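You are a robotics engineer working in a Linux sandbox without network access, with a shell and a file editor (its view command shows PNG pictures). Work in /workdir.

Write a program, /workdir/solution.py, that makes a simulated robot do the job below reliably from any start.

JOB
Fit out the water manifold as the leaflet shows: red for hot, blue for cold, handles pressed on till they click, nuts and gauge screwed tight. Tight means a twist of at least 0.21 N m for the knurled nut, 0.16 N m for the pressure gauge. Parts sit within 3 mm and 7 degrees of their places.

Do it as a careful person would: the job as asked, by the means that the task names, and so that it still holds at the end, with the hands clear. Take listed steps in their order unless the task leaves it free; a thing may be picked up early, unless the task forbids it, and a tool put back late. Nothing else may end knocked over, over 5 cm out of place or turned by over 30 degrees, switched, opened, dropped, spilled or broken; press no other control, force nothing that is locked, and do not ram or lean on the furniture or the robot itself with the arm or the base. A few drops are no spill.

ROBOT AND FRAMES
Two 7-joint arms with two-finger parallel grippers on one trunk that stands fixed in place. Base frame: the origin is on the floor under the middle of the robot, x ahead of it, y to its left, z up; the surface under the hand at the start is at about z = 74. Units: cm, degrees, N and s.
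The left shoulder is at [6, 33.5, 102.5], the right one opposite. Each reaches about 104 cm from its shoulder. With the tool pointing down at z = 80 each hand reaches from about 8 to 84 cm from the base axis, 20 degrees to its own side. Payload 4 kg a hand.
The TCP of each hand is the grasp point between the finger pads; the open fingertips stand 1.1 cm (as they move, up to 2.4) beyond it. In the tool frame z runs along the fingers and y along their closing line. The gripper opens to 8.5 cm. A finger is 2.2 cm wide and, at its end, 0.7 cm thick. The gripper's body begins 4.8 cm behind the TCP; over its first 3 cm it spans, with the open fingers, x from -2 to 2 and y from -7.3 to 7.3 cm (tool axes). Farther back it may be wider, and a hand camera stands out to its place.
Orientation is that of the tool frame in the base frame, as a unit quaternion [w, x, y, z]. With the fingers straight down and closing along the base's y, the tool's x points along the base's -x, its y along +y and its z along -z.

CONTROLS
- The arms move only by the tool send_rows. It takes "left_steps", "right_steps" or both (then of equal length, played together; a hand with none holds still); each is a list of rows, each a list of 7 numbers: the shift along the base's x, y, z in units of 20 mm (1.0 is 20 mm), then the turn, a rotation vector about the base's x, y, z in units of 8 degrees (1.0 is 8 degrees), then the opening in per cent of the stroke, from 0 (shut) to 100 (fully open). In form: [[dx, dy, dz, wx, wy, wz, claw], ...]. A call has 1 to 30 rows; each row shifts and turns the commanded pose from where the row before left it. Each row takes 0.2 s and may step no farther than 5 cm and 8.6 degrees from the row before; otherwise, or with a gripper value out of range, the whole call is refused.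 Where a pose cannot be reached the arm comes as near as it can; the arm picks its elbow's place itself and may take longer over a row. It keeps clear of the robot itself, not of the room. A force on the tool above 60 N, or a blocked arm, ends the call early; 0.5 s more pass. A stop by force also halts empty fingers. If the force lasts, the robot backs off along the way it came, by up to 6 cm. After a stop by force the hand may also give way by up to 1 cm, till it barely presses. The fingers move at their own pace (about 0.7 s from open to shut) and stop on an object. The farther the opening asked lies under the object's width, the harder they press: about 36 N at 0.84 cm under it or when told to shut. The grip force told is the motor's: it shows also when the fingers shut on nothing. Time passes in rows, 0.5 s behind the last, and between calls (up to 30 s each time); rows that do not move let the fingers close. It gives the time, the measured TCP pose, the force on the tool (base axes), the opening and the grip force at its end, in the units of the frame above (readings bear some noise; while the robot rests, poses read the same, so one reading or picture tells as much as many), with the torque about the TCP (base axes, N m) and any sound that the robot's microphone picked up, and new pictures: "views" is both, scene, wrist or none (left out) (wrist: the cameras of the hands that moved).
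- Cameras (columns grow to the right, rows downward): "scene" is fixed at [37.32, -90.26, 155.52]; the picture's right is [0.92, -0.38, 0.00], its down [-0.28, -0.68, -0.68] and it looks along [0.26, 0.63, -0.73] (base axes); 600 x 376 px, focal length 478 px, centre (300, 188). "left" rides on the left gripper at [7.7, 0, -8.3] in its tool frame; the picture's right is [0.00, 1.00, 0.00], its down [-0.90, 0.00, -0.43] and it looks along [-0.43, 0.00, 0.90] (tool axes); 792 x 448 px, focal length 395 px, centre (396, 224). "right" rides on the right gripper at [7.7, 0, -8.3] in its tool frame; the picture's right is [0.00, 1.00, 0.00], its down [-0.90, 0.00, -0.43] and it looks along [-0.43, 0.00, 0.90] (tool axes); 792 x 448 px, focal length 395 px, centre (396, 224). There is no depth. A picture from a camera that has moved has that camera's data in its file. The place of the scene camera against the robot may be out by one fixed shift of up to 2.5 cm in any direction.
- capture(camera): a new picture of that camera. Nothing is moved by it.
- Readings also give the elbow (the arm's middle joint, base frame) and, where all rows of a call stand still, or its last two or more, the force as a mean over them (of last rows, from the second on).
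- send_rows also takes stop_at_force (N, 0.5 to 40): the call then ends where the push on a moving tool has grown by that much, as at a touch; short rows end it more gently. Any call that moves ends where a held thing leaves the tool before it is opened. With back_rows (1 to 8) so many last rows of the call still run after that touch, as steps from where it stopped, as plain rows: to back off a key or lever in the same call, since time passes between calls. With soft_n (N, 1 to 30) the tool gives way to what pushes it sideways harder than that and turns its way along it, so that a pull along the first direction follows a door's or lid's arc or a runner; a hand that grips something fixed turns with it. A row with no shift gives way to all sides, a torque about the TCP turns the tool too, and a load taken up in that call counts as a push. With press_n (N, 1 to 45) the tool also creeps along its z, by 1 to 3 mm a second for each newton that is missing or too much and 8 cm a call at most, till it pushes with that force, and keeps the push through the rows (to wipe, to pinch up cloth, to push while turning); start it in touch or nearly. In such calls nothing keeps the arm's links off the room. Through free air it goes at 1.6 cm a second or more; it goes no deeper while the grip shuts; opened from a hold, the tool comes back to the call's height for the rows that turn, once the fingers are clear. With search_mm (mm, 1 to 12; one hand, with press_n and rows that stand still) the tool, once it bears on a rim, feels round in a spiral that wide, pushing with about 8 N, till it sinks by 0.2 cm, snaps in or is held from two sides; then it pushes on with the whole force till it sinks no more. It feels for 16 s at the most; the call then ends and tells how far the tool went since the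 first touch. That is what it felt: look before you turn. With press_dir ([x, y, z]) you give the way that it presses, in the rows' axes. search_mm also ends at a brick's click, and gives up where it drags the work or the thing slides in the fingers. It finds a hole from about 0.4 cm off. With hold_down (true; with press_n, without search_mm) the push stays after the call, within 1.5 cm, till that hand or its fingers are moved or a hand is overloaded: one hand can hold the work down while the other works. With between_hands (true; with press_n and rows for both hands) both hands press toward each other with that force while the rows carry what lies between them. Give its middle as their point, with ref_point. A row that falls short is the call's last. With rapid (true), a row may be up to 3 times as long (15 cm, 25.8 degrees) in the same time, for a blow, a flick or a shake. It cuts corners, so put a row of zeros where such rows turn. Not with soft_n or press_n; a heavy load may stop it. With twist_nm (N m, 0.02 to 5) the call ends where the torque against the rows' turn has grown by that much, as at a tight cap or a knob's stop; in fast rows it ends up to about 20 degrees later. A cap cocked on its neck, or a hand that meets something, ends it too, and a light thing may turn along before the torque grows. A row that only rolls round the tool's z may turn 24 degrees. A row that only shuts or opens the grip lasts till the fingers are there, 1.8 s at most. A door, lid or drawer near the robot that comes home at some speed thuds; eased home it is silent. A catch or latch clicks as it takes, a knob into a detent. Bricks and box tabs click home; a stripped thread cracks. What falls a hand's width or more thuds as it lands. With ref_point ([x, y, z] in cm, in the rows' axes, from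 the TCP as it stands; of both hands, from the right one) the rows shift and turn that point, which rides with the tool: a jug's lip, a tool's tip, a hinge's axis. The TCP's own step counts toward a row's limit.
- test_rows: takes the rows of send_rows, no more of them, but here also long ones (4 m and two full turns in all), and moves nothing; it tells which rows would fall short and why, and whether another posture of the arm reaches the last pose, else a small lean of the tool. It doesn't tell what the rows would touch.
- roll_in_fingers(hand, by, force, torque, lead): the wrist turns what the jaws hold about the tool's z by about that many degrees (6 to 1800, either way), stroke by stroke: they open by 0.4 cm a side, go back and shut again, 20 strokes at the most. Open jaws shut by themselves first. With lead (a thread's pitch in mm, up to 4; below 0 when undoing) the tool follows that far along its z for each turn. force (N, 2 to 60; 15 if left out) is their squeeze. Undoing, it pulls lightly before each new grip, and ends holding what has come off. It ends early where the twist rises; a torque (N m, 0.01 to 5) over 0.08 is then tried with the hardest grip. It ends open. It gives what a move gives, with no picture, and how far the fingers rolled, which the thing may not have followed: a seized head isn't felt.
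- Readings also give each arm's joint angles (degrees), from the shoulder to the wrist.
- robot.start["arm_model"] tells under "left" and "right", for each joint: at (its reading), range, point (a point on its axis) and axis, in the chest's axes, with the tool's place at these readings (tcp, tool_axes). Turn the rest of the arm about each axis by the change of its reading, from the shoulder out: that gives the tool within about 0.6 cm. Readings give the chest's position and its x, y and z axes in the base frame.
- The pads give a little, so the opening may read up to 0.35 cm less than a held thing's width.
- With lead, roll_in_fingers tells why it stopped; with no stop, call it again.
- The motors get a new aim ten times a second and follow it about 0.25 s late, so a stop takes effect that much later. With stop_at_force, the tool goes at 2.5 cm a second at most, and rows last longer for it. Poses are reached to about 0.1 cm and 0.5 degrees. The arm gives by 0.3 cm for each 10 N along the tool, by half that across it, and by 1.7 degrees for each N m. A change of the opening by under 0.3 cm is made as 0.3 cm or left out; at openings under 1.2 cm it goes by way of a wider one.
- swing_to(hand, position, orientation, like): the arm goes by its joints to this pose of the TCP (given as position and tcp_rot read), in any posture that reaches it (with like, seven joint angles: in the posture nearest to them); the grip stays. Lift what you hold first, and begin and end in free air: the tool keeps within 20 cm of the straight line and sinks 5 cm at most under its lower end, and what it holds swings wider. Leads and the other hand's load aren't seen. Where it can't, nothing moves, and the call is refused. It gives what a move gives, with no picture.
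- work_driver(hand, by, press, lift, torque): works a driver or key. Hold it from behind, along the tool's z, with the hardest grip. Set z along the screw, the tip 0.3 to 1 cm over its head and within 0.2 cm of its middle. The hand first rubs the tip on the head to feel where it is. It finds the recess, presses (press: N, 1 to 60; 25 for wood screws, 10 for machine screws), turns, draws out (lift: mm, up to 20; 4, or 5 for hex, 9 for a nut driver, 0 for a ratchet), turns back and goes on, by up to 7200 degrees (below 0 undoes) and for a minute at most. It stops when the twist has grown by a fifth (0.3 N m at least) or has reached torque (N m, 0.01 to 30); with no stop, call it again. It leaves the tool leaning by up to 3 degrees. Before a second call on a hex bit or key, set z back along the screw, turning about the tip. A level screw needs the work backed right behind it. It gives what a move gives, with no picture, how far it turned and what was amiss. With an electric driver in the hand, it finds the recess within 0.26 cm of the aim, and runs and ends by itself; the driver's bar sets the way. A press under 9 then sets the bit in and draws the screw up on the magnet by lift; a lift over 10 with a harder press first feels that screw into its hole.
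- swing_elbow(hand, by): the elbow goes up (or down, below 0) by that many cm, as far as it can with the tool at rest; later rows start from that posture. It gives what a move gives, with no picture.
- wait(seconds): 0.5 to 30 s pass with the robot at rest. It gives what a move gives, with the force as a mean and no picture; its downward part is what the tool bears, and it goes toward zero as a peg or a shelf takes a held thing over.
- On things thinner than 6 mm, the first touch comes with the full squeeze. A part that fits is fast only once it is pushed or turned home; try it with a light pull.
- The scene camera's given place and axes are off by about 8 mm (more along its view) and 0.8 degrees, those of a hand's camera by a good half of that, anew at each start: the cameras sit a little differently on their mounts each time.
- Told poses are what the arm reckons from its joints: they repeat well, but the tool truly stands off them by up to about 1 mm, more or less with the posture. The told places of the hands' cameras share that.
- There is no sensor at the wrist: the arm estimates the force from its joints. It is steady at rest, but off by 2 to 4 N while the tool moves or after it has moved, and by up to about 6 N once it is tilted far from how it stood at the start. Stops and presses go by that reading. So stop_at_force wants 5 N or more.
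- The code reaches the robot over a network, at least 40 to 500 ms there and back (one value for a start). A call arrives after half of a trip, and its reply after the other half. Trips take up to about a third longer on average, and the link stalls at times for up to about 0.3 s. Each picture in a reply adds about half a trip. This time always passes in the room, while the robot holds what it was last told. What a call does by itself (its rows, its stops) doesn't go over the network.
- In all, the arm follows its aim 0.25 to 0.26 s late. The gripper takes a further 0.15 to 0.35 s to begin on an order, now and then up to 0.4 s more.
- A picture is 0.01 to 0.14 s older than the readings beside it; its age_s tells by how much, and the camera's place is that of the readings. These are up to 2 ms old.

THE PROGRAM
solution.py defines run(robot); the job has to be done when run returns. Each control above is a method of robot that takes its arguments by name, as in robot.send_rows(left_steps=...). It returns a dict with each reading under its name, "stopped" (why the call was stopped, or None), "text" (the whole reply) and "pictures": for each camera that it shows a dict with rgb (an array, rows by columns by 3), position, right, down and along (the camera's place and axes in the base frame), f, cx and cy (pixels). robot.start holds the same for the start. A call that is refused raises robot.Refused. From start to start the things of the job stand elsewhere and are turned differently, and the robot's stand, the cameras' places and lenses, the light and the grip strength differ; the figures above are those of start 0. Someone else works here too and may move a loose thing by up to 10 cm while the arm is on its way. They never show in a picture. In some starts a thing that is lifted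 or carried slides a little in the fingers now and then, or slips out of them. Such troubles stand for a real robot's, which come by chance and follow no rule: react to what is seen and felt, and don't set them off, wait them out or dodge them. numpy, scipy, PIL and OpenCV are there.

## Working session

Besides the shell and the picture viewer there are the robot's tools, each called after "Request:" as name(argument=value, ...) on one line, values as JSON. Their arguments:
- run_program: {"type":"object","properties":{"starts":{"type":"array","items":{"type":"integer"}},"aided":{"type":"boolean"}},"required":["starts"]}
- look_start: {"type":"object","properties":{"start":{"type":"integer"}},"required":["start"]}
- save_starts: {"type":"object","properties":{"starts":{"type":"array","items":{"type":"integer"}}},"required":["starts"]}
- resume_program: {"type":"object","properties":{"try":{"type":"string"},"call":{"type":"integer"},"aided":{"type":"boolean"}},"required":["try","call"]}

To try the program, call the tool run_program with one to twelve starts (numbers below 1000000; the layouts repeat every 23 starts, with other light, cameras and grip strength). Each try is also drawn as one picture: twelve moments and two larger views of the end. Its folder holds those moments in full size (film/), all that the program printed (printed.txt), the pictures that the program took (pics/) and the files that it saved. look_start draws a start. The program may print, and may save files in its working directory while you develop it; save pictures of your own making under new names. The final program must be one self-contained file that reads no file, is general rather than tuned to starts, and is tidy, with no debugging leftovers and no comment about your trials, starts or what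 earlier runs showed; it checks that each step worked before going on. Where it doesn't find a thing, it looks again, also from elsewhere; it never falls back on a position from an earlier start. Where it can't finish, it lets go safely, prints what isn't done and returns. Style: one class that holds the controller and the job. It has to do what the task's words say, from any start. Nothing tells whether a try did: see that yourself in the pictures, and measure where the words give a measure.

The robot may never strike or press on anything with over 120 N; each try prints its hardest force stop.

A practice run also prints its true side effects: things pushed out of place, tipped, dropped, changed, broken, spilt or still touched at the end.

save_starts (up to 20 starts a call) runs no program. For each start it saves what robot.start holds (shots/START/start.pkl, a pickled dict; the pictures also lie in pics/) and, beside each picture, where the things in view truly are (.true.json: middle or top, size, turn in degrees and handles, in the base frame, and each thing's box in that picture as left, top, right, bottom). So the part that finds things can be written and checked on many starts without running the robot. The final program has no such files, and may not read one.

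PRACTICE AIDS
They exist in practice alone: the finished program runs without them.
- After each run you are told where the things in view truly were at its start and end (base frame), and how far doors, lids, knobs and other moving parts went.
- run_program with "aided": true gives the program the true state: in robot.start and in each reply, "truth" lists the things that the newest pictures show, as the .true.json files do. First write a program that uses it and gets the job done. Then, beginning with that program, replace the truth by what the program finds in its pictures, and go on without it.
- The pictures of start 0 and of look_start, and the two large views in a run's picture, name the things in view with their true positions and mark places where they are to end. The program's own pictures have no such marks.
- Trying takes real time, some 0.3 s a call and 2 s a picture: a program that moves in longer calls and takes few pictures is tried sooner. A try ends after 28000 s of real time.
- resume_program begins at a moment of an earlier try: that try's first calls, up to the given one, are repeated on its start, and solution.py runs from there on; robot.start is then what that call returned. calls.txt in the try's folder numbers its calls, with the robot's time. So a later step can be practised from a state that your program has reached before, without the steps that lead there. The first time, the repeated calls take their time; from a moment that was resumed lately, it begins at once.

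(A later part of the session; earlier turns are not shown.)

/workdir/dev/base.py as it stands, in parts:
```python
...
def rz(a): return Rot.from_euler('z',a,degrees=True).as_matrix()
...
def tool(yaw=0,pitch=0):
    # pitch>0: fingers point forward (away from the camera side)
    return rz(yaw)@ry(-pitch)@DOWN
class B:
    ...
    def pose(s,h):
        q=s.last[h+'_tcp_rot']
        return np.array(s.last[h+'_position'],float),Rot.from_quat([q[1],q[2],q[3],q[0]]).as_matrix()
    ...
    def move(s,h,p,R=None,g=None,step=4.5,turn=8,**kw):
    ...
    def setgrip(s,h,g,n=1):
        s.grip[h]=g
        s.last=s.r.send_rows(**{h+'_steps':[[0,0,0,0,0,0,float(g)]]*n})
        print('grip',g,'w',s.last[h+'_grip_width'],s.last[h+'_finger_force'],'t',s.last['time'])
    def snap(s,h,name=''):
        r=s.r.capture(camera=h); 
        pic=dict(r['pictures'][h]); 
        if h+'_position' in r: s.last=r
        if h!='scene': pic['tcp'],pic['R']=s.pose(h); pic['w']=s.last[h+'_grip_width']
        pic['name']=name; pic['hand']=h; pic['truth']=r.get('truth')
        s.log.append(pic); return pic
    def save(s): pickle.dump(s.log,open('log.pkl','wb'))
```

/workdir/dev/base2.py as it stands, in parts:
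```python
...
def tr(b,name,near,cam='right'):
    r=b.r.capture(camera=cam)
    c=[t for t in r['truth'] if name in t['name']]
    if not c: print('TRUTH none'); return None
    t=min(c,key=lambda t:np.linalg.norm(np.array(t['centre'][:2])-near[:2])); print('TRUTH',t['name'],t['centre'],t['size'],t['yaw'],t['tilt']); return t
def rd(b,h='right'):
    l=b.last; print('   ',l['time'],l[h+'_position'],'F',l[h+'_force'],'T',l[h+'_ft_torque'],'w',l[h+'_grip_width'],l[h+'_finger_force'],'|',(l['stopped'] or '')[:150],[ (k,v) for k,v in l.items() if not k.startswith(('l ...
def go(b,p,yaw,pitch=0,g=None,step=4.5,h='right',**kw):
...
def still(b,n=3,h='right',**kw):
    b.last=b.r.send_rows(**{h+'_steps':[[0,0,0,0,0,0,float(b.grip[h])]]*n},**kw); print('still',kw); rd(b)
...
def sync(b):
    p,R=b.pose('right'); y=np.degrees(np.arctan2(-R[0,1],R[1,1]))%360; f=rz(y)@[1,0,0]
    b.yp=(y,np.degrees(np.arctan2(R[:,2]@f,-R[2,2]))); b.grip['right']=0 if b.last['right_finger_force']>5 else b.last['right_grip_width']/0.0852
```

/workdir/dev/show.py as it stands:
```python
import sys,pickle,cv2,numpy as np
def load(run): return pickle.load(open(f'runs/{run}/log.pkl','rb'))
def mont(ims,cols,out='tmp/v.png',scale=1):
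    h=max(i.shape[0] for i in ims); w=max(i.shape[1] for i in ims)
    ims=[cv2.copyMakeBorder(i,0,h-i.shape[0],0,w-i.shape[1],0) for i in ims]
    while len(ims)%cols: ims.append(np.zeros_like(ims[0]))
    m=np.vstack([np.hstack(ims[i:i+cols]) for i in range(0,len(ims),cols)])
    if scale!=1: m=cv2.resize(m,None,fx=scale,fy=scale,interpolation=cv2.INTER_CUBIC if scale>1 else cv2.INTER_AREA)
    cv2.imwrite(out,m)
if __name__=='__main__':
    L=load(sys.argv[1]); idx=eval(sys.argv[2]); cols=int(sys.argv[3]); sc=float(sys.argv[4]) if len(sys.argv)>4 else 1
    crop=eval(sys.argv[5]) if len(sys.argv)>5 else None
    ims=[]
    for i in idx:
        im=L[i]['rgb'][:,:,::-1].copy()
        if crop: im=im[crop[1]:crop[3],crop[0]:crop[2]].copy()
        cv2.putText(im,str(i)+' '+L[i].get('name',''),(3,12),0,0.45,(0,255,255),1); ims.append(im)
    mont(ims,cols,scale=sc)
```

View /workdir/tmp/v.png

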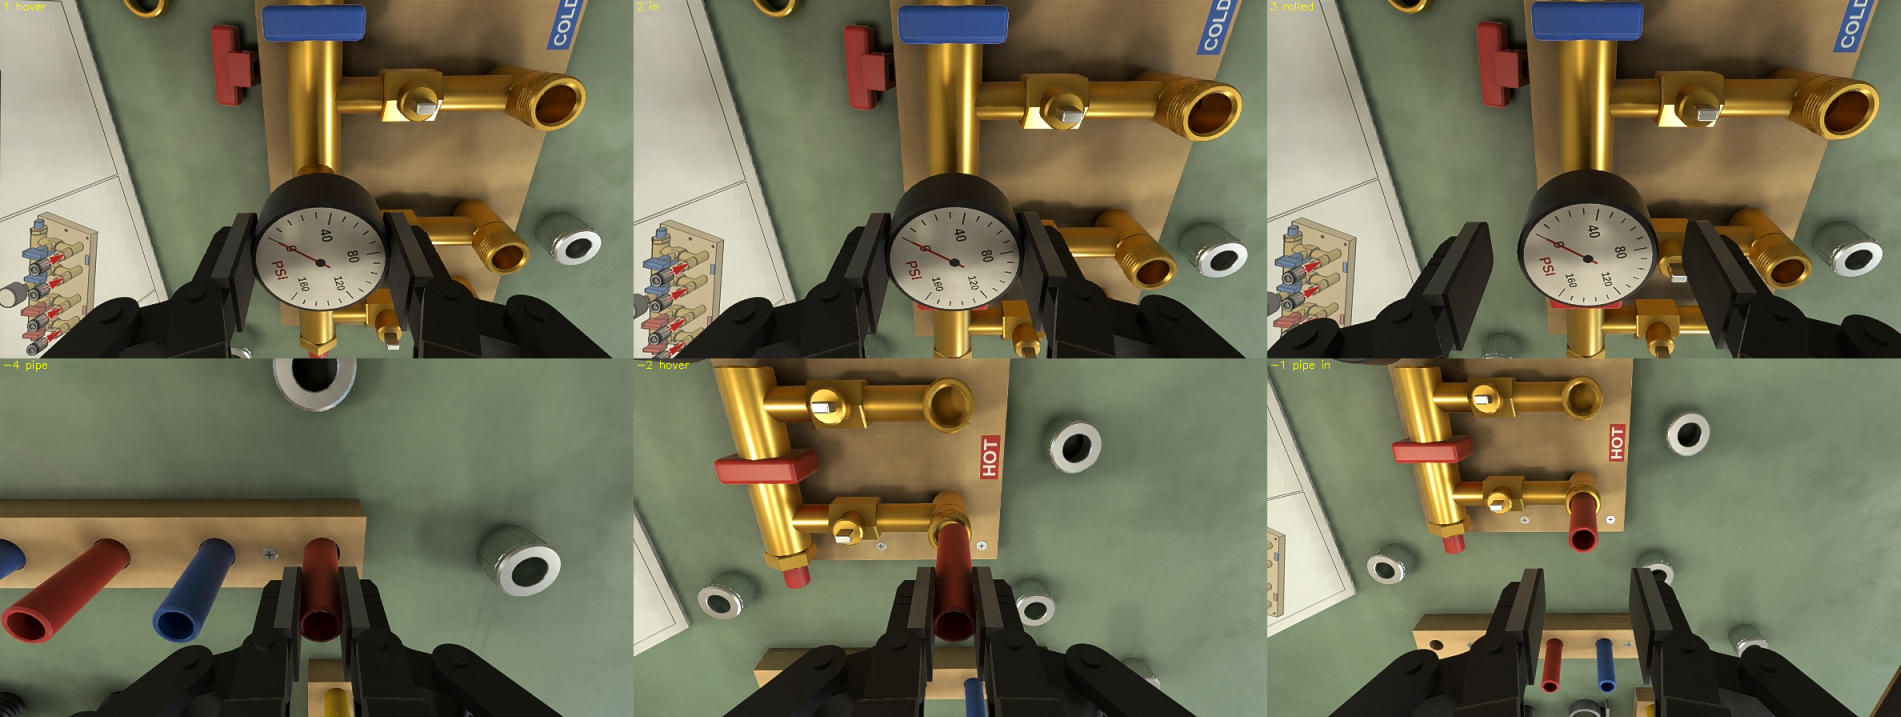

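```bash
cd /workdir; python3 - <<'E'
import sys; sys.path.insert(0,'dev')
from edgefit import *
np.set_printoptions(suppress=True,precision=2,linewidth=150)
for r in ('004_start0','008_start23'):
  for p in load(r):
    if p['hand']=='right':
        A=np.stack([p['right'],p['down'],p['along']],1)
        print(r,p['name'],p['tcp'],np.round(np.degrees(np.arctan2(-p['R'][0,1],p['R'][1,1]))),(p['position']-p['tcp'])@p['R'], Rot.from_matrix(p['R'].T@A).as_euler('xyz',degrees=True))
import glob
for s in range(0,23,2):
    d=pickle.load(open(f'shots/{s}/start.pkl','rb')); p=d['pictures']['right']; q=d['right_tcp_rot']; R=Rot.from_quat(np.roll(q,-1)).as_matrix()
    print(s,(p['position']-d['right_position'])@R, p['along']@R*57.3, p['right']@R*57.3)
E
```

```text
004_start0 own 60 [ 50.09 -14.88  99.85] 90.0 [ 7.71  0.15 -8.26] [-25.56   0.1   89.98]
004_start0 own 30 [ 50.09 -14.88  99.85] 90.0 [ 7.71  0.15 -8.26] [-25.56   0.1   89.98]
004_start0 own 0 [ 50.09 -14.88  99.85] 90.0 [ 7.71  0.15 -8.26] [-25.56   0.1   89.98]
004_start0 m [ 67.51 -27.94  96.14] -180.0 [ 7.56  0.02 -8.23] [-25.62  -0.11  89.96]
004_start0 m [ 67.48 -28.13  87.92] -180.0 [ 7.53  0.01 -8.24] [-25.56  -0.12  90.02]
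004_start0 m [ 67.04 -29.02  96.09] 135.0 [ 7.56  0.1  -8.24] [-25.6    0.05  90.05]
004_start0 m [ 67.09 -29.07  87.9 ] 135.0 [ 7.63  0.12 -8.23] [-25.62   0.05  89.99]
004_start0 m [ 66.04 -29.49  96.06] 90.0 [ 7.7   0.16 -8.27] [-25.62   0.09  89.89]
004_start0 m [ 65.92 -29.54  87.99] 90.0 [ 7.75  0.15 -8.21] [-25.67   0.15  90.06]
004_start0 m [ 65.02 -28.98  96.08] 45.0 [ 7.83  0.08 -8.27] [-25.47   0.22  89.86]
004_start0 m [ 64.92 -29.15  87.91] 45.0 [ 7.8   0.14 -8.27] [-25.43   0.02  90.04]
004_start0 m [ 64.54 -27.98  96.06] -0.0 [ 7.9  -0.09 -8.2 ] [-25.45   0.23  89.83]
004_start0 m [ 64.48 -27.99  88.03] 0.0 [ 7.85  0.06 -8.26] [-25.38   0.06  90.  ]
004_start0 m [ 57.95 -28.    85.01] -0.0 [ 7.87 -0.   -8.33] [-25.41   0.15  89.98]
004_start0 m [ 65.92 -42.09  83.93] 90.0 [ 7.75  0.16 -8.26] [-25.73  -0.05  90.03]
004_start0 m [ 65.93 -28.04  96.05] -90.0 [ 7.69 -0.19 -8.23] [-25.42  -0.13  89.96]
004_start0 m [ 65.92 -25.91  87.98] -90.0 [ 7.65 -0.18 -8.24] [-25.46  -0.07  90.02]
008_start23 hover [ 72.92 -28.35  88.45] 90.0 [ 7.69 -0.15 -8.24] [-25.45   0.02  90.05]
008_start23 hover [ 72.8  -28.56  85.91] 90.0 [ 7.68 -0.18 -8.1 ] [-25.47   0.17  90.01]
008_start23 in [ 72.97 -28.63  84.81] 90.0 [ 7.68 -0.13 -8.25] [-25.52  -0.07  90.06]
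008_start23 rolled [ 72.97 -28.53  84.73] 90.0 [ 7.68 -0.14 -8.27] [-25.53   0.03  90.11]
008_start23 rolled [ 72.97 -28.56  84.63] 90.0 [ 7.66 -0.12 -8.25] [-25.41  -0.07  90.07]
008_start23 rolled [ 73.   -28.57  84.66] 150.0 [ 7.8  -0.07 -8.25] [-25.53  -0.02  90.08]
008_start23 pipe [55.62 -1.28 81.53] 90.0 [ 7.67 -0.11 -8.26] [-25.51  -0.03  90.05]
008_start23 hover [ 62.37 -17.73  90.19] 90.0 [ 7.75 -0.11 -8.36] [-25.27  -0.09  90.11]
008_start23 hover [ 62.34 -17.83  87.94] 90.0 [ 7.68 -0.13 -8.21] [-25.43   0.08  90.1 ]
008_start23 pipe in [ 62.29 -17.79  92.32] 90.0 [ 7.67 -0.12 -8.26] [-25.46  -0.04  90.08]
0 [ 7.83 -0.03 -8.24] [-24.61   0.08  51.74] [ 0.   57.3  -0.09]
2 [ 7.68 -0.15 -8.27] [-24.74   0.01  51.68] [-0.01 57.3  -0.02]
4 [ 7.56  0.09 -8.28] [-24.64   0.01  51.73] [ 0.06 57.3   0.01]
6 [ 7.62 -0.1  -8.29] [-24.57  -0.01  51.77] [-0.01 57.3   0.01]
8 [ 7.62 -0.1  -8.27] [-24.56   0.08  51.77] [-0.01 57.3  -0.09]
10 [ 7.73  0.11 -8.28] [-24.68   0.01  51.71] [ 0.05 57.3   0.01]
12 [ 7.66  0.11 -8.26] [-24.66  -0.01  51.72] [-0.03 57.3   0.  ]
14 [ 7.67  0.11 -8.29] [-24.74   0.03  51.68] [-0.06 57.3  -0.07]
16 [ 7.79  0.07 -8.23] [-24.63  -0.05  51.73] [-0.   57.3   0.06]
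18 [ 7.57 -0.07 -8.27] [-24.67  -0.1   51.72] [-0.09 57.3   0.07]
20 [ 7.75  0.05 -8.28] [-24.51  -0.05  51.8 ] [ 0.06 57.3   0.08]
22 [ 7.7  -0.14 -8.3 ] [-24.63   0.15  51.74] [ 0.04 57.3  -0.15]
```

```bash
cd /workdir
cat > dev/e6.py <<'E'
M=np.array([62.47,-28.53,74.0])
def run(robot):
    b=B(robot); h='right'; sync(b)
    try:
        go(b,[56.4,-49.6,92],90,0,45)
        p=np.array([56.4,-49.6,74.15+2.37]); go(b,p+[0,0,4],90); b.snap(h,'fer'); go(b,p,90,step=2,stop_at_force=8); b.setgrip(h,0); b.snap(h,'fer'); tr(b,'ferrule',p)
        go(b,p+[0,0,14],90)
        q=M+[0,10.8,11.7+0.15+2.37]
        go(b,q+[0,0,2],90); b.snap(h,'hover'); go(b,q+[0,0,0.3],90); b.snap(h,'hover'); tr(b,'ferrule',q)
        go(b,q-[0,0,7],90,step=0.4,stop_at_force=6); tr(b,'ferrule',q); b.snap(h,'down')
        for f in (8,15,3):
            still(b,4,press_n=f); tr(b,'ferrule',q)
        b.setgrip(h,45); go(b,q+[0,0,2],90); b.snap(h,'fer in'); tr(b,'ferrule',q)
        go(b,[54.6,-21.7,90],90,0,60)
        p=np.array([54.6,-21.7,74.8+2.3]); go(b,p+[0,0,4],90); b.snap(h,'nut'); go(b,p,90,step=2,stop_at_force=8); b.setgrip(h,0); b.snap(h,'nut'); tr(b,'nut',p)
        go(b,p+[0,0,14],90)
        q=M+[0,10.8,11.7+0.8+2.3]
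        go(b,q+[0,0,2],90); b.snap(h,'hover'); go(b,q+[0,0,0.3],90); b.snap(h,'hover'); tr(b,'nut',q)
        go(b,q-[0,0,8],90,step=0.4,stop_at_force=6); tr(b,'nut',q); b.snap(h,'down')
        still(b,4,press_n=6); tr(b,'nut',q)
        for k in range(6):
            b.last=robot.roll_in_fingers(hand=h,by=360,lead=1.8,force=20,torque=0.35); print('roll'); rd(b); b.snap(h,'rolled'); tr(b,'nut',q)
            if b.last['stopped']: break
        for tq in (0.35,0.6,1.0,2.0):
            b.last=robot.roll_in_fingers(hand=h,by=120,lead=1.8,force=20,torque=tq); print('roll',tq); rd(b); tr(b,'nut',q); print(b.pose(h)[1][:2,1])
        b.snap(h,'end')
    finally: b.save()
E
cat dev/base.py dev/base2.py dev/e6.py > solution.py; tail -2 runs/008_start23/calls.txt
```

```text
44 158.5 s capture
45 158.7 s capture
```

Request:
resume_program(try="008_start23", call=43, aided=true)

```text
start 23: the program ran to its end; ended at 371 s after 62 calls; force stops 0; side effects: none; picture: runs/009_start23/film.png
truly, at the start (base frame, cm): red pipe middle [55.5, -1.3, 78.1], turned -90.0 degrees; ferrule middle [63.3, -49.9, 74.5], turned -122.0 degrees; red pipe middle [65.5, -1.3, 78.1], turned -90.0 degrees; ferrule middle [82.1, -47.2, 74.5], turned 101.0 degrees; blue pipe middle [70.5, -1.3, 78.1], turned -90.0 degrees; ferrule middle [81.9, -37.5, 74.5], turned 114.0 degrees; blue pipe middle [60.5, -1.3, 78.1], turned -90.0 degrees; ferrule middle [56.4, -49.6, 74.5], turned -40.0 degrees; knurled nut middle [45.0, -0.1, 75.2], turned -54.0 degrees; red valve handle middle [50.7, -46.9, 74.8], turned 122.0 degrees; knurled nut middle [80.4, -10.1, 75.2], turned -111.0 degrees; red valve handle middle [77.5, -33.8, 74.8], turned -3.0 degrees; knurled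 nut middle [54.6, -21.7, 75.2], turned -166.0 degrees; blue valve handle middle [89.1, -57.0, 74.8], turned -50.0 degrees; knurled nut middle [55.8, -9.2, 75.2], turned -121.0 degrees; blue valve handle middle [49.6, -53.8, 74.8], turned 83.0 degrees
truly, at the end (base frame, cm): red pipe middle [62.5, -17.7, 82.2], turned -90.0 degrees; ferrule middle [63.3, -49.9, 74.5], turned -122.0 degrees; red pipe middle [65.5, -1.3, 78.1], turned -90.0 degrees; ferrule middle [82.1, -47.2, 74.5], turned 101.0 degrees; blue pipe middle [70.5, -1.3, 78.1], turned -90.0 degrees; ferrule middle [81.9, -37.5, 74.5], turned 114.0 degrees; blue pipe middle [60.5, -1.3, 78.1], turned -90.0 degrees; ferrule middle [62.6, -17.7, 81.0], turned -40.0 degrees; knurled nut middle [45.0, -0.1, 75.2], turned -54.0 degrees; knurled nut middle [80.4, -10.1, 75.2], turned -111.0 degrees; knurled nut middle [62.5, -17.7, 80.7], turned -172.0 degrees; knurled nut middle [55.8, -9.2, 75.2], turned -121.0 degrees; pressure gauge middle [73.0, -28.5, 81.7], turned 104.0 degrees; locking pin middle [54.5, 9.6, 76.7], turned -90.0 degrees; toe kick clip middle [62.0, 12.4, 74.7], turned -90.0 degrees; levelling foot middle [70.0, 12.4, 75.9], turned -90.0 degrees
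54.62, -21.69, 77.04] F [-1.3, 1.4, 0.4] T [-0.17, -0.09, -0.03] w 5.17 0.2 |  []
grip 0 w 3.16 40.9 t 189.5
TRUTH knurled nut [54.6, -21.7, 75.2] [3.1, 3.1, 2.4] -166.0 0
TRUTH knurled nut [62.5, -17.8, 87.4] [3.1, 3.1, 2.4] -166.0 0
go [ 62.47 -17.73  80.8 ] 90 0 err [ 0.02 -0.03  2.31] 0.4 [17.5, 48.8, 4.9, 72.1, -4.1, 59.6, -102.2]
    198.4 [62.49, -17.76, 83.11] F [-2.5, 0.2, 0.0] T [-0.07, -0.58, 0.12] w 3.16 40.7 | stopped in row 18 (right hand): the force on the tool changed by as much as was asked; the commanded pose now lies on the row's line, as far along as  []
TRUTH knurled nut [62.5, -17.7, 81.2] [3.1, 3.1, 2.4] -166.0 0
still {'press_n': 6}
    200.4 [62.49, -17.76, 83.1] F [-4.8, -0.4, 6.0] T [-0.09, -0.52, 0.11] w 3.16 41.3 |  []
TRUTH knurled nut [62.5, -17.7, 81.2] [3.1, 3.1, 2.4] -166.0 0
roll
    233.3 [62.5, -17.75, 83.02] F [-0.4, 0.2, -0.9] T [-0.02, -0.2, -0.15] w 4.76 0.0 |  [('fingers rolled', 360.0), ('strokes', 3)]
TRUTH knurled nut [62.5, -17.7, 81.0] [3.1, 3.1, 2.4] -166.0 0
roll
    266.9 [62.46, -17.72, 82.87] F [-0.3, -0.1, -0.2] T [0.12, -0.26, -0.02] w 4.76 0.0 |  [('fingers rolled', 360.0), ('strokes', 3)]
TRUTH knurled nut [62.5, -17.7, 80.9] [3.1, 3.1, 2.4] -167.0 0
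roll
    309.5 [62.45, -17.71, 82.7] F [0.2, -0.5, -0.7] T [0.02, 0.11, -0.29] w 4.76 0.0 | the twist at the wrist rose to the torque asked for [('fingers rolled', 322.0), ('strokes', 4)]
TRUTH knurled nut [62.5, -17.7, 80.7] [3.1, 3.1, 2.4] -161.0 0
roll 0.35
    322.6 [62.52, -17.76, 82.72] F [-0.5, -0.7, -0.7] T [0.05, -0.24, -0.09] w 4.69 0.1 | the twist at the wrist rose to the torque asked for [('fingers rolled', 2.0), ('strokes', 2)]
TRUTH knurled nut [62.5, -17.7, 80.7] [3.1, 3.1, 2.4] -166.0 0
[-0.70927299 -0.70492912]
roll 0.6
    335.1 [62.5, -17.74, 82.73] F [-0.3, 0.4, -1.0] T [-0.08, -0.15, -0.19] w 4.59 0.1 | the twist at the wrist rose to the torque asked for [('fingers rolled', 1.0), ('strokes', 2)]
TRUTH knurled nut [62.5, -17.7, 80.7] [3.1, 3.1, 2.4] -170.0 0
[-0.78192354 -0.6233702 ]
roll 1.0
    362.0 [62.55, -17.87, 82.7] F [-1.2, 2.5, 0.1] T [-0.41, -0.23, -0.18] w 4.59 0.0 |  [('fingers rolled', 120.0), ('strokes', 4)]
TRUTH knurled nut [62.5, -17.7, 80.7] [3.1, 3.1, 2.4] -171.0 0
[-0.78363123 -0.6212221 ]
roll 2.0
    370.7 [62.45, -17.77, 82.64] F [0.3, 1.5, 0.2] T [-0.2, 0.07, -0.12] w 4.59 0.0 |  [('fingers rolled', 120.0), ('strokes', 2)]
TRUTH knurled nut [62.5, -17.7, 80.7] [3.1, 3.1, 2.4] -172.0 0
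[-0.1453899   0.98882601]
```

```bash
cd /workdir; ls runs; cat runs/009*/printed.txt | cut -c1-200 | head -24;  python3 dev/show.py $(basename runs/009*) "range(12)" 3 0.8
```

```text
003_start0
004_start0
005_start0
006_start0
007_start0
008_start23
009_start23
go [ 56.4  -49.6   76.52] 90 0 err [-0.03 -0.03 -0.05] 0.5 [-15.8, 48.4, 4.6, 88.6, -5.3, 43.1, -67.7]
    164.3 [56.37, -49.63, 76.47] F [-1.1, -1.3, 1.7] T [0.2, -0.16, -0.02] w 3.84 0.1 |  []
grip 0 w 2.18 40.7 t 165.5
TRUTH ferrule [56.4, -49.6, 74.5] [2.1, 2.2, 1.0] -40.0 0
TRUTH ferrule [62.5, -17.7, 86.6] [2.1, 2.2, 1.0] -39.0 1
go [ 62.47 -17.73  81.22] 90 0 err [-0.02 -0.02  1.75] 0.6 [17.5, 48.4, 4.4, 73.2, -3.5, 58.1, -102.8]
    175.2 [62.45, -17.75, 82.97] F [-1.9, 0.1, 0.3] T [-0.09, -0.32, -0.03] w 2.18 40.9 | stopped in row 17 (right hand): the force on the tool changed by as much as was asked; the commanded pose now 
TRUTH ferrule [62.5, -17.7, 81.0] [2.1, 2.2, 1.0] -39.0 0
still {'press_n': 8}
    177.0 [62.49, -17.73, 82.97] F [-4.1, -0.6, 7.6] T [-0.12, -0.18, -0.03] w 2.18 40.8 |  []
TRUTH ferrule [62.5, -17.7, 81.0] [2.1, 2.2, 1.0] -39.0 0
still {'press_n': 15}
    178.7 [62.56, -17.71, 82.96] F [-5.3, -0.5, 14.9] T [-0.21, -0.05, -0.12] w 2.18 41.0 |  []
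TRUTH ferrule [62.6, -17.7, 81.0] [2.1, 2.2, 1.0] -39.0 0
still {'press_n': 3}
    180.2 [62.56, -17.71, 82.96] F [-1.1, 0.9, 2.4] T [-0.16, -0.25, -0.1] w 2.18 41.3 |  []
TRUTH ferrule [62.6, -17.7, 81.0] [2.1, 2.2, 1.0] -39.0 0
grip 45 w 3.84 0.0 t 181.7
TRUTH ferrule [62.6, -17.7, 81.0] [2.1, 2.2, 1.0] -39.0 0
go [ 54.6 -21.7  77.1] 90 0 err [ 0.02  0.01 -0.06] 0.2 [15.3, 45.1, 3.8, 95.2, -4.2, 39.9, -99.4]
    188.0 [54.62, -21.69, 77.04] F [-1.3, 1.4, 0.4] T [-0.17, -0.09, -0.03] w 5.17 0.2 |  []
grip 0 w 3.16 40.9 t 189.5
TRUTH knurled nut [54.6, -21.7, 75.2] [3.1, 3.1, 2.4] -166.0 0
TRUTH knurled nut [62.5, -17.8, 87.4] [3.1, 3.1, 2.4] -166.0 0
```

```bash
cd /workdir; python3 dev/show.py 009_start23 "[1,2,4,5,7,8,10,11,-1]" 3 0.8
```

```text
(no output)
```

View /workdir/tmp/v.png

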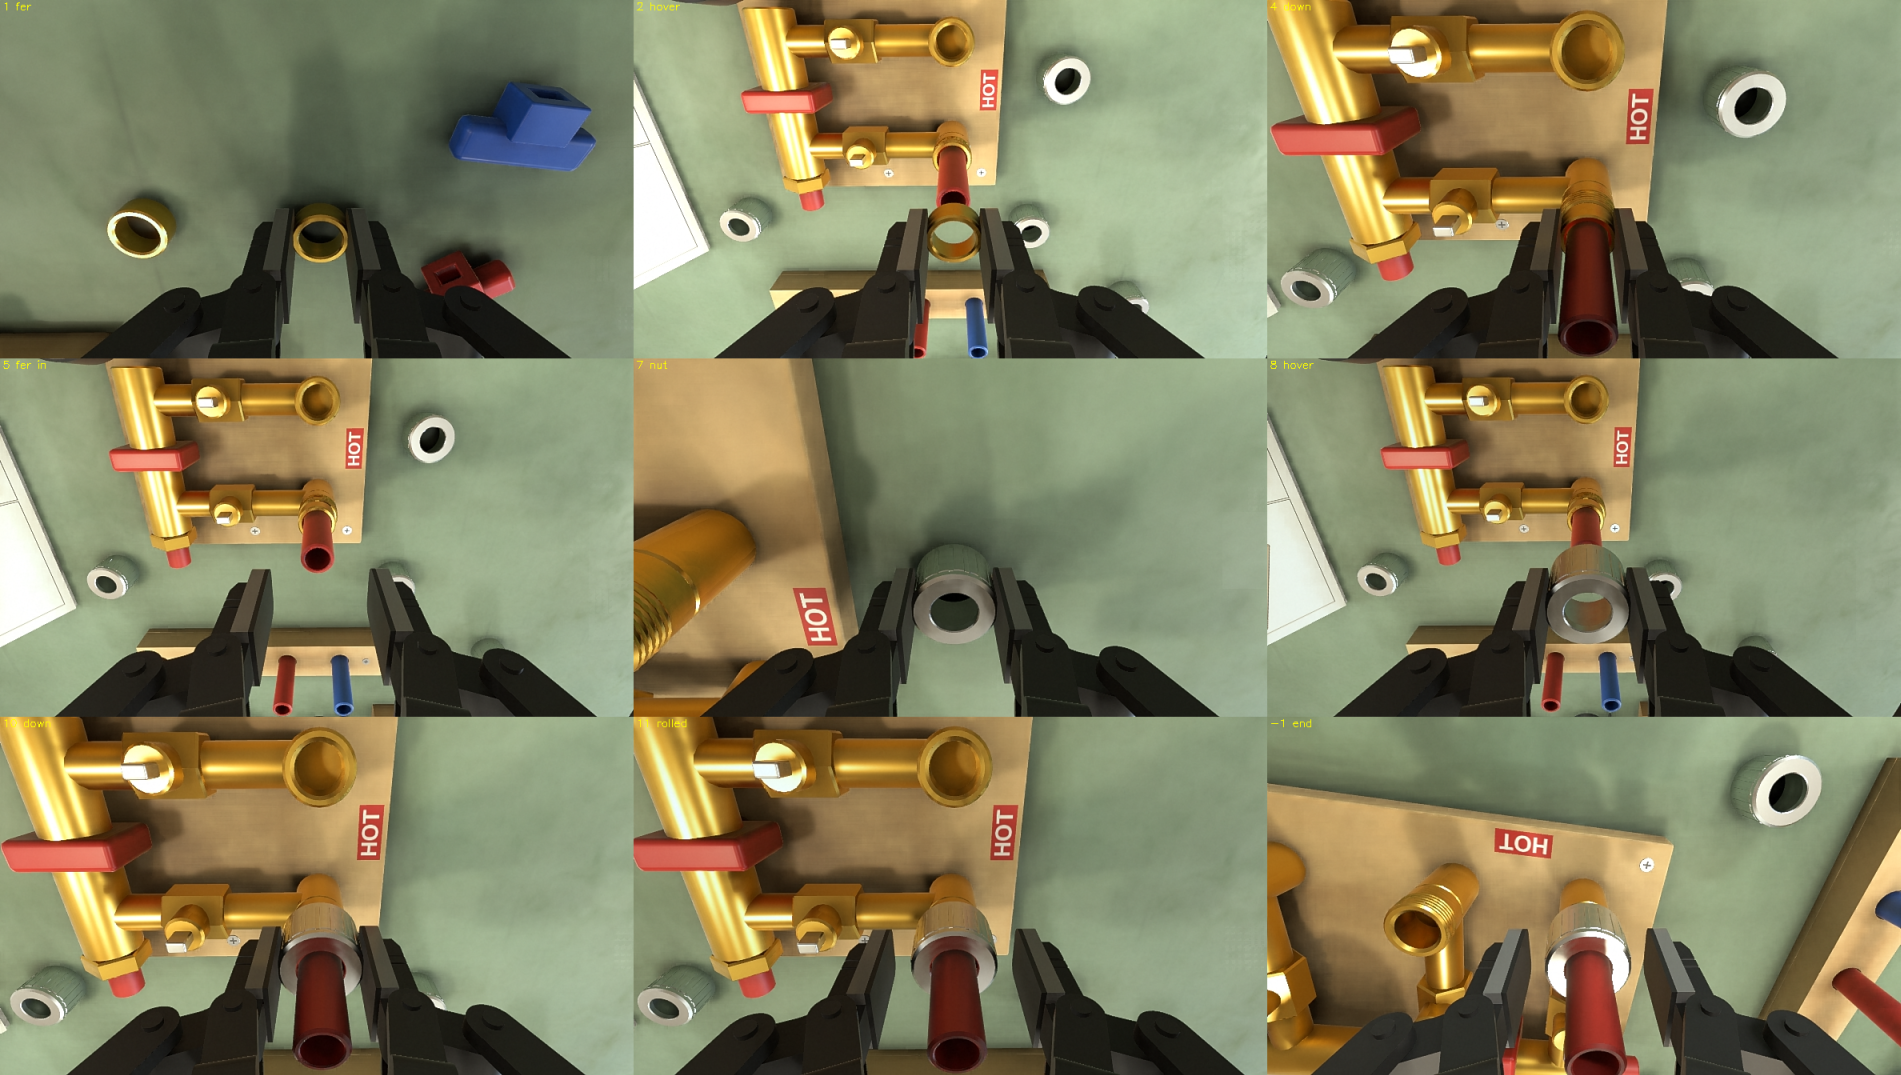

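```bash
cd /workdir
cat > dev/e7.py <<'E'
def run(robot):
    b=B(robot); h='right'; b.yp=(0,0)
    p=dict(robot.start['pictures']['right']); p['tcp'],p['R']=b.pose(h); p['name']='start'; p['w']=8.5; b.log.append(p)
    try:
        b.move('left',[36,52,110],tool(20,0))
        def cam(r,az,z,yaw,pitch):
            c=np.array([6,-33.5,z])+rz(az)@[r,0,0]
            go(b,c-tool(yaw,pitch)@[7.7,0,-8.26],yaw,pitch); b.snap(h,'survey')
        go(b,[45,-40,106],160)
        for r,az in ((38,-20),(58,-18),(76,-16),(76,3),(76,24),(58,32),(56,6),(36,30)):
            cam(r,az,110,180+az,-25)
        lay=robot.start['pictures']['right']
        M=np.array([60,-22,0])
        for yaw,off in ((270,0),(180,2),(90,0),(20,0)):
            go(b,M+[5+off,0,94],yaw); b.snap(h,'cal')
    finally: b.save()
E
cat dev/base.py dev/base2.py dev/e7.py > solution.py
```

```text
(no output)
```

Request:
run_program(starts=[1,8,14,21], aided=true)

```text
start 1: the program ran to its end; ended at 35 s after 26 calls; force stops 0; side effects: none; picture: runs/010_start1/film.png
truly, at the start (base frame, cm): red pipe middle [50.5, 3.7, 78.1], turned -90.0 degrees; ferrule middle [42.1, -41.6, 74.5], turned 13.0 degrees; red pipe middle [60.5, 3.7, 78.1], turned -90.0 degrees; ferrule middle [52.5, -44.0, 74.5], turned -36.0 degrees; blue pipe middle [65.5, 3.7, 78.1], turned -90.0 degrees; ferrule middle [66.3, -44.4, 74.5], turned 70.0 degrees; blue pipe middle [55.5, 3.7, 78.1], turned -90.0 degrees; ferrule middle [50.2, -19.8, 74.5], turned 45.0 degrees; knurled nut middle [56.6, 10.9, 75.2], turned -39.0 degrees; red valve handle middle [87.9, -49.5, 74.8], turned -86.0 degrees; knurled nut middle [50.4, -38.1, 75.2], turned 159.0 degrees; red valve handle middle [72.7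, -48.3, 74.8], turned -72.0 degrees; knurled nut middle [73.8, -34.2, 75.2], turned 103.0 degrees; blue valve handle middle [42.3, -53.8, 74.8], turned 10.0 degrees; knurled nut middle [73.2, -23.9, 75.2], turned 160.0 degrees; blue valve handle middle [56.4, -48.3, 74.8], turned 89.0 degrees
truly, at the end (base frame, cm): red pipe middle [50.5, 3.7, 78.1], turned -90.0 degrees; ferrule middle [42.1, -41.6, 74.5], turned 13.0 degrees; red pipe middle [60.5, 3.7, 78.1], turned -90.0 degrees; ferrule middle [52.5, -44.0, 74.5], turned -36.0 degrees; blue pipe middle [65.5, 3.7, 78.1], turned -90.0 degrees; ferrule middle [66.3, -44.4, 74.5], turned 70.0 degrees; blue pipe middle [55.5, 3.7, 78.1], turned -90.0 degrees; ferrule middle [50.2, -19.8, 74.5], turned 45.0 degrees; knurled nut middle [56.6, 10.9, 75.2], turned -39.0 degrees; red valve handle middle [87.9, -49.5, 74.8], turned -86.0 degrees; knurled nut middle [50.4, -38.1, 75.2], turned 159.0 degrees; red valve handle middle [72.7, -48.3, 74.8], turned -72.0 degrees; knurled nut middle [73.8, -34.2, 75.2], turned 103.0 degrees; blue valve handle middle [42.3, -53.8, 74.8], turned 10.0 degrees; knurled nut middle [73.2, -23.9, 75.2], turned 160.0 degrees; blue valve handle middle [56.4, -48.3, 74.8], turned 89.0 degrees
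move left [ 36  52 110] err [-0.03  0.08  0.06] [-0.09 -0.13 -0.3 ] t 3.7 F [0.0, 0.3, -0.4] w 8.5 J [-87.8, 16.5, -72.0, 88.9, 15.6, 85.9, 175.7]

start 8: the program ran to its end; ended at 42 s after 26 calls; force stops 0; side effects: none; picture: runs/010_start8/film.png
truly, at the start (base frame, cm): red pipe middle [60.5, -1.3, 78.1], turned -90.0 degrees; ferrule middle [74.3, -52.4, 74.5], turned -3.0 degrees; red pipe middle [70.5, -1.3, 78.1], turned -90.0 degrees; ferrule middle [55.4, -48.7, 74.5], turned -49.0 degrees; blue pipe middle [75.5, -1.3, 78.1], turned -90.0 degrees; ferrule middle [81.8, -46.3, 74.5], turned 95.0 degrees; blue pipe middle [65.5, -1.3, 78.1], turned -90.0 degrees; ferrule middle [68.3, -60.9, 74.5], turned 134.0 degrees; knurled nut middle [58.3, -11.0, 75.2], turned -62.0 degrees; red valve handle middle [42.1, -51.1, 74.8], turned -73.0 degrees; knurled nut middle [66.6, -8.4, 75.2], turned 70.0 degrees; red valve handle middle [65.8, -48.4, 74.8], turned -167.0 degrees; knurled nut middle [53.0, 1.8, 75.2], turned 35.0 degrees; blue valve handle middle [61.8, -41.9, 74.8], turned -127.0 degrees; knurled nut middle [57.0, -16.8, 75.2], turned 114.0 degrees; blue valve handle middle [56.0, -27.5, 74.8], turned 107.0 degrees
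truly, at the end (base frame, cm): red pipe middle [60.5, -1.3, 78.1], turned -90.0 degrees; ferrule middle [74.3, -52.4, 74.5], turned -3.0 degrees; red pipe middle [70.5, -1.3, 78.1], turned -90.0 degrees; ferrule middle [55.4, -48.7, 74.5], turned -49.0 degrees; blue pipe middle [75.5, -1.3, 78.1], turned -90.0 degrees; ferrule middle [81.8, -46.3, 74.5], turned 95.0 degrees; blue pipe middle [65.5, -1.3, 78.1], turned -90.0 degrees; ferrule middle [68.3, -60.9, 74.5], turned 134.0 degrees; knurled nut middle [58.3, -11.0, 75.2], turned -62.0 degrees; red valve handle middle [42.1, -51.1, 74.8], turned -73.0 degrees; knurled nut middle [66.6, -8.4, 75.2], turned 70.0 degrees; red valve handle middle [65.8, -48.4, 74.8], turned -167.0 degrees; knurled nut middle [53.0, 1.8, 75.2], turned 35.0 degrees; blue valve handle middle [61.8, -41.9, 74.8], turned -127.0 degrees; knurled nut middle [57.0, -16.8, 75.2], turned 114.0 degrees; blue valve handle middle [56.0, -27.5, 74.8], turned 107.0 degrees
move left [ 36  52 110] err [0.04 0.11 0.04] [-0.09 -0.13  0.04] t 4.6 F [2.1, -0.3, -0.5] w 8.51 J [-87.4, 16.4, -71.3, 88.8, 15.4, 85.8, 175.7]
go [ 58.22 -28.01  99.26] 186 -25 err [-0.09  0.25 -0.06] 0.5 [26.7, 17.4, 27.6, 103.6, -16.3, 37.0, 15.5]
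    25.2 [58.13, -27.76, 99.2] F [-1.9, 0.8, 2.9] T [-0.27, 0.05, -0.27] w 8.51 0.0 |  []

start 14: the program ran to its end; ended at 39 s after 26 calls; force stops 0; side effects: none; picture: runs/010_start14/film.png
truly, at the start (base frame, cm): red pipe middle [50.5, 3.7, 78.1], turned -90.0 degrees; ferrule middle [58.6, -41.0, 74.5], turned -17.0 degrees; red pipe middle [60.5, 3.7, 78.1], turned -90.0 degrees; ferrule middle [54.3, -54.8, 74.5], turned -40.0 degrees; blue pipe middle [65.5, 3.7, 78.1], turned -90.0 degrees; ferrule middle [50.6, -50.2, 74.5], turned -150.0 degrees; blue pipe middle [55.5, 3.7, 78.1], turned -90.0 degrees; ferrule middle [47.4, -21.3, 74.5], turned 44.0 degrees; knurled nut middle [50.8, -28.9, 75.2], turned 7.0 degrees; red valve handle middle [72.9, -47.6, 74.8], turned 150.0 degrees; knurled nut middle [53.8, -3.0, 75.2], turned -22.0 degrees; red valve handle middle [52.2, -44.6, 74.8], turned -146.0 degrees; knurled nut middle [46.1, -2.6, 75.2], turned 69.0 degrees; blue valve handle middle [37.5, -46.2, 74.8], turned -27.0 degrees; knurled nut middle [43.9, 5.0, 75.2], turned -152.0 degrees; blue valve handle middle [88.0, -48.7, 74.8], turned -121.0 degrees
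truly, at the end (base frame, cm): red pipe middle [50.5, 3.7, 78.1], turned -90.0 degrees; ferrule middle [58.6, -41.0, 74.5], turned -17.0 degrees; red pipe middle [60.5, 3.7, 78.1], turned -90.0 degrees; ferrule middle [54.3, -54.8, 74.5], turned -40.0 degrees; blue pipe middle [65.5, 3.7, 78.1], turned -90.0 degrees; ferrule middle [50.6, -50.2, 74.5], turned -150.0 degrees; blue pipe middle [55.5, 3.7, 78.1], turned -90.0 degrees; red valve handle middle [72.9, -47.6, 74.8], turned 150.0 degrees; knurled nut middle [53.8, -3.0, 75.2], turned -22.0 degrees; red valve handle middle [52.2, -44.6, 74.8], turned -146.0 degrees; knurled nut middle [46.1, -2.6, 75.2], turned 69.0 degrees; blue valve handle middle [37.5, -46.2, 74.8], turned -27.0 degrees; knurled nut middle [43.9, 5.0, 75.2], turned -152.0 degrees; blue valve handle middle [88.0, -48.7, 74.8], turned -121.0 degrees; pressure gauge middle [75.7, -11.3, 76.5], turned 92.0 degrees; manifold leaflet middle [89.3, -20.4, 87.3], turned -93.0 degrees
move left [ 36  52 110] err [-0.06  0.   -0.04] [0.23 0.04 0.17] t 1.6 F [-0.7, 0.3, -1.0] w 8.53 J [1.8, 5.9, 38.9, 91.6, -3.5, 83.8, -162.9]

start 21: the program crashed; ended at 7 s after 3 calls; force stops 0; side effects: none; picture: runs/010_start21/film.png
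truly, at the start (base frame, cm): red pipe middle [50.5, 13.7, 78.1], turned -90.0 degrees; ferrule middle [46.1, -21.9, 74.5], turned 102.0 degrees; red pipe middle [60.5, 13.7, 78.1], turned -90.0 degrees; ferrule middle [59.5, -34.7, 74.5], turned -147.0 degrees; blue pipe middle [65.5, 13.7, 78.1], turned -90.0 degrees; ferrule middle [50.5, -39.0, 74.5], turned 5.0 degrees; blue pipe middle [55.5, 13.7, 78.1], turned -90.0 degrees; ferrule middle [75.8, -26.6, 74.5], turned -110.0 degrees; knurled nut middle [46.7, -3.1, 75.2], turned 33.0 degrees; red valve handle middle [30.3, -25.5, 74.8], turned 122.0 degrees; knurled nut middle [46.7, 4.0, 75.2], turned -178.0 degrees; red valve handle middle [66.2, -39.2, 74.8], turned -39.0 degrees; knurled nut middle [75.3, -2.2, 75.2], turned -149.0 degrees; blue valve handle middle [39.5, -32.7, 74.8], turned 93.0 degrees; knurled nut middle [74.6, -11.1, 75.2], turned 58.0 degrees; blue valve handle middle [56.6, -40.8, 74.8], turned -78.0 degrees
truly, at the end (base frame, cm): red pipe middle [50.5, 13.7, 78.1], turned -90.0 degrees; ferrule middle [46.1, -21.9, 74.5], turned 102.0 degrees; red pipe middle [60.5, 13.7, 78.1], turned -90.0 degrees; ferrule middle [59.5, -34.7, 74.5], turned -147.0 degrees; blue pipe middle [65.5, 13.7, 78.1], turned -90.0 degrees; ferrule middle [50.5, -39.0, 74.5], turned 5.0 degrees; blue pipe middle [55.5, 13.7, 78.1], turned -90.0 degrees; ferrule middle [75.8, -26.6, 74.5], turned -110.0 degrees; knurled nut middle [46.7, -3.1, 75.2], turned 33.0 degrees; red valve handle middle [30.3, -25.5, 74.8], turned 122.0 degrees; knurled nut middle [46.7, 4.0, 75.2], turned -178.0 degrees; red valve handle middle [66.2, -39.2, 74.8], turned -39.0 degrees; knurled nut middle [75.3, -2.2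, 75.2], turned -149.0 degrees; blue valve handle middle [39.5, -32.7, 74.8], turned 93.0 degrees; knurled nut middle [74.6, -11.1, 75.2], turned 58.0 degrees; blue valve handle middle [56.6, -40.8, 74.8], turned -78.0 degrees
move left [ 36  52 110] err [-0.01  0.03 -0.03] [-0.41 -0.31  0.04] t 4.2 F [0.6, -1.6, 0.0] w 8.51 J [-88.0, 16.4, -71.7, 89.0, 15.2, 85.6, 175.8]
go [ 45 -40 106] 160 0 err [-3.48  9.37  3.15] 94.7 [136.8, -58.3, 54.6, 93.0, 51.6, 117.7, 175.4]
    6.8 [41.52, -30.63, 109.15] F [-0.9, 0.7, 0.3] T [-0.11, -0.21, 0.21] w 8.51 0.0 |  [('right hand out of reach, approached as far as the arm can', 'row 10 (row 10: joint 6, 7 at its end (1 is at the shoulder); short by 0.9 cm and 7.0 degrees)')]
Traceback (most recent call last):
  File "solution.py", line 85, in run
    cam(r,az,110,180+az,-25)
    ~~~^^^^^^^^^^^^^^^^^^^^^
  File "solution.py", line 82, in cam
    go(b,c-tool(yaw,pitch)@[7.7,0,-8.26],yaw,pitch); b.snap(h,'survey')
    ~~^^^^^^^^^^^^^^^^^^^^^^^^^^^^^^^^^^^^^^^^^^^^^
  File "solution.py", line 61, in go
    b.last=b.r.send_rows(**{h+'_steps':rows[:30]},**kw); rows=rows[30:]
           ~~~~~~~~~~~~~^^^^^^^^^^^^^^^^^^^^^^^^^^^^^^^
Refused: row 1 steps farther than a row can; nothing moved
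```

```bash
cd /workdir; ls runs; python3 dev/show.py $(basename runs/*_start8) "range(1,13)" 3 0.8
```

```text
003_start0
004_start0
005_start0
006_start0
007_start0
008_start23
009_start23
010_start1
010_start14
010_start21
010_start8
```

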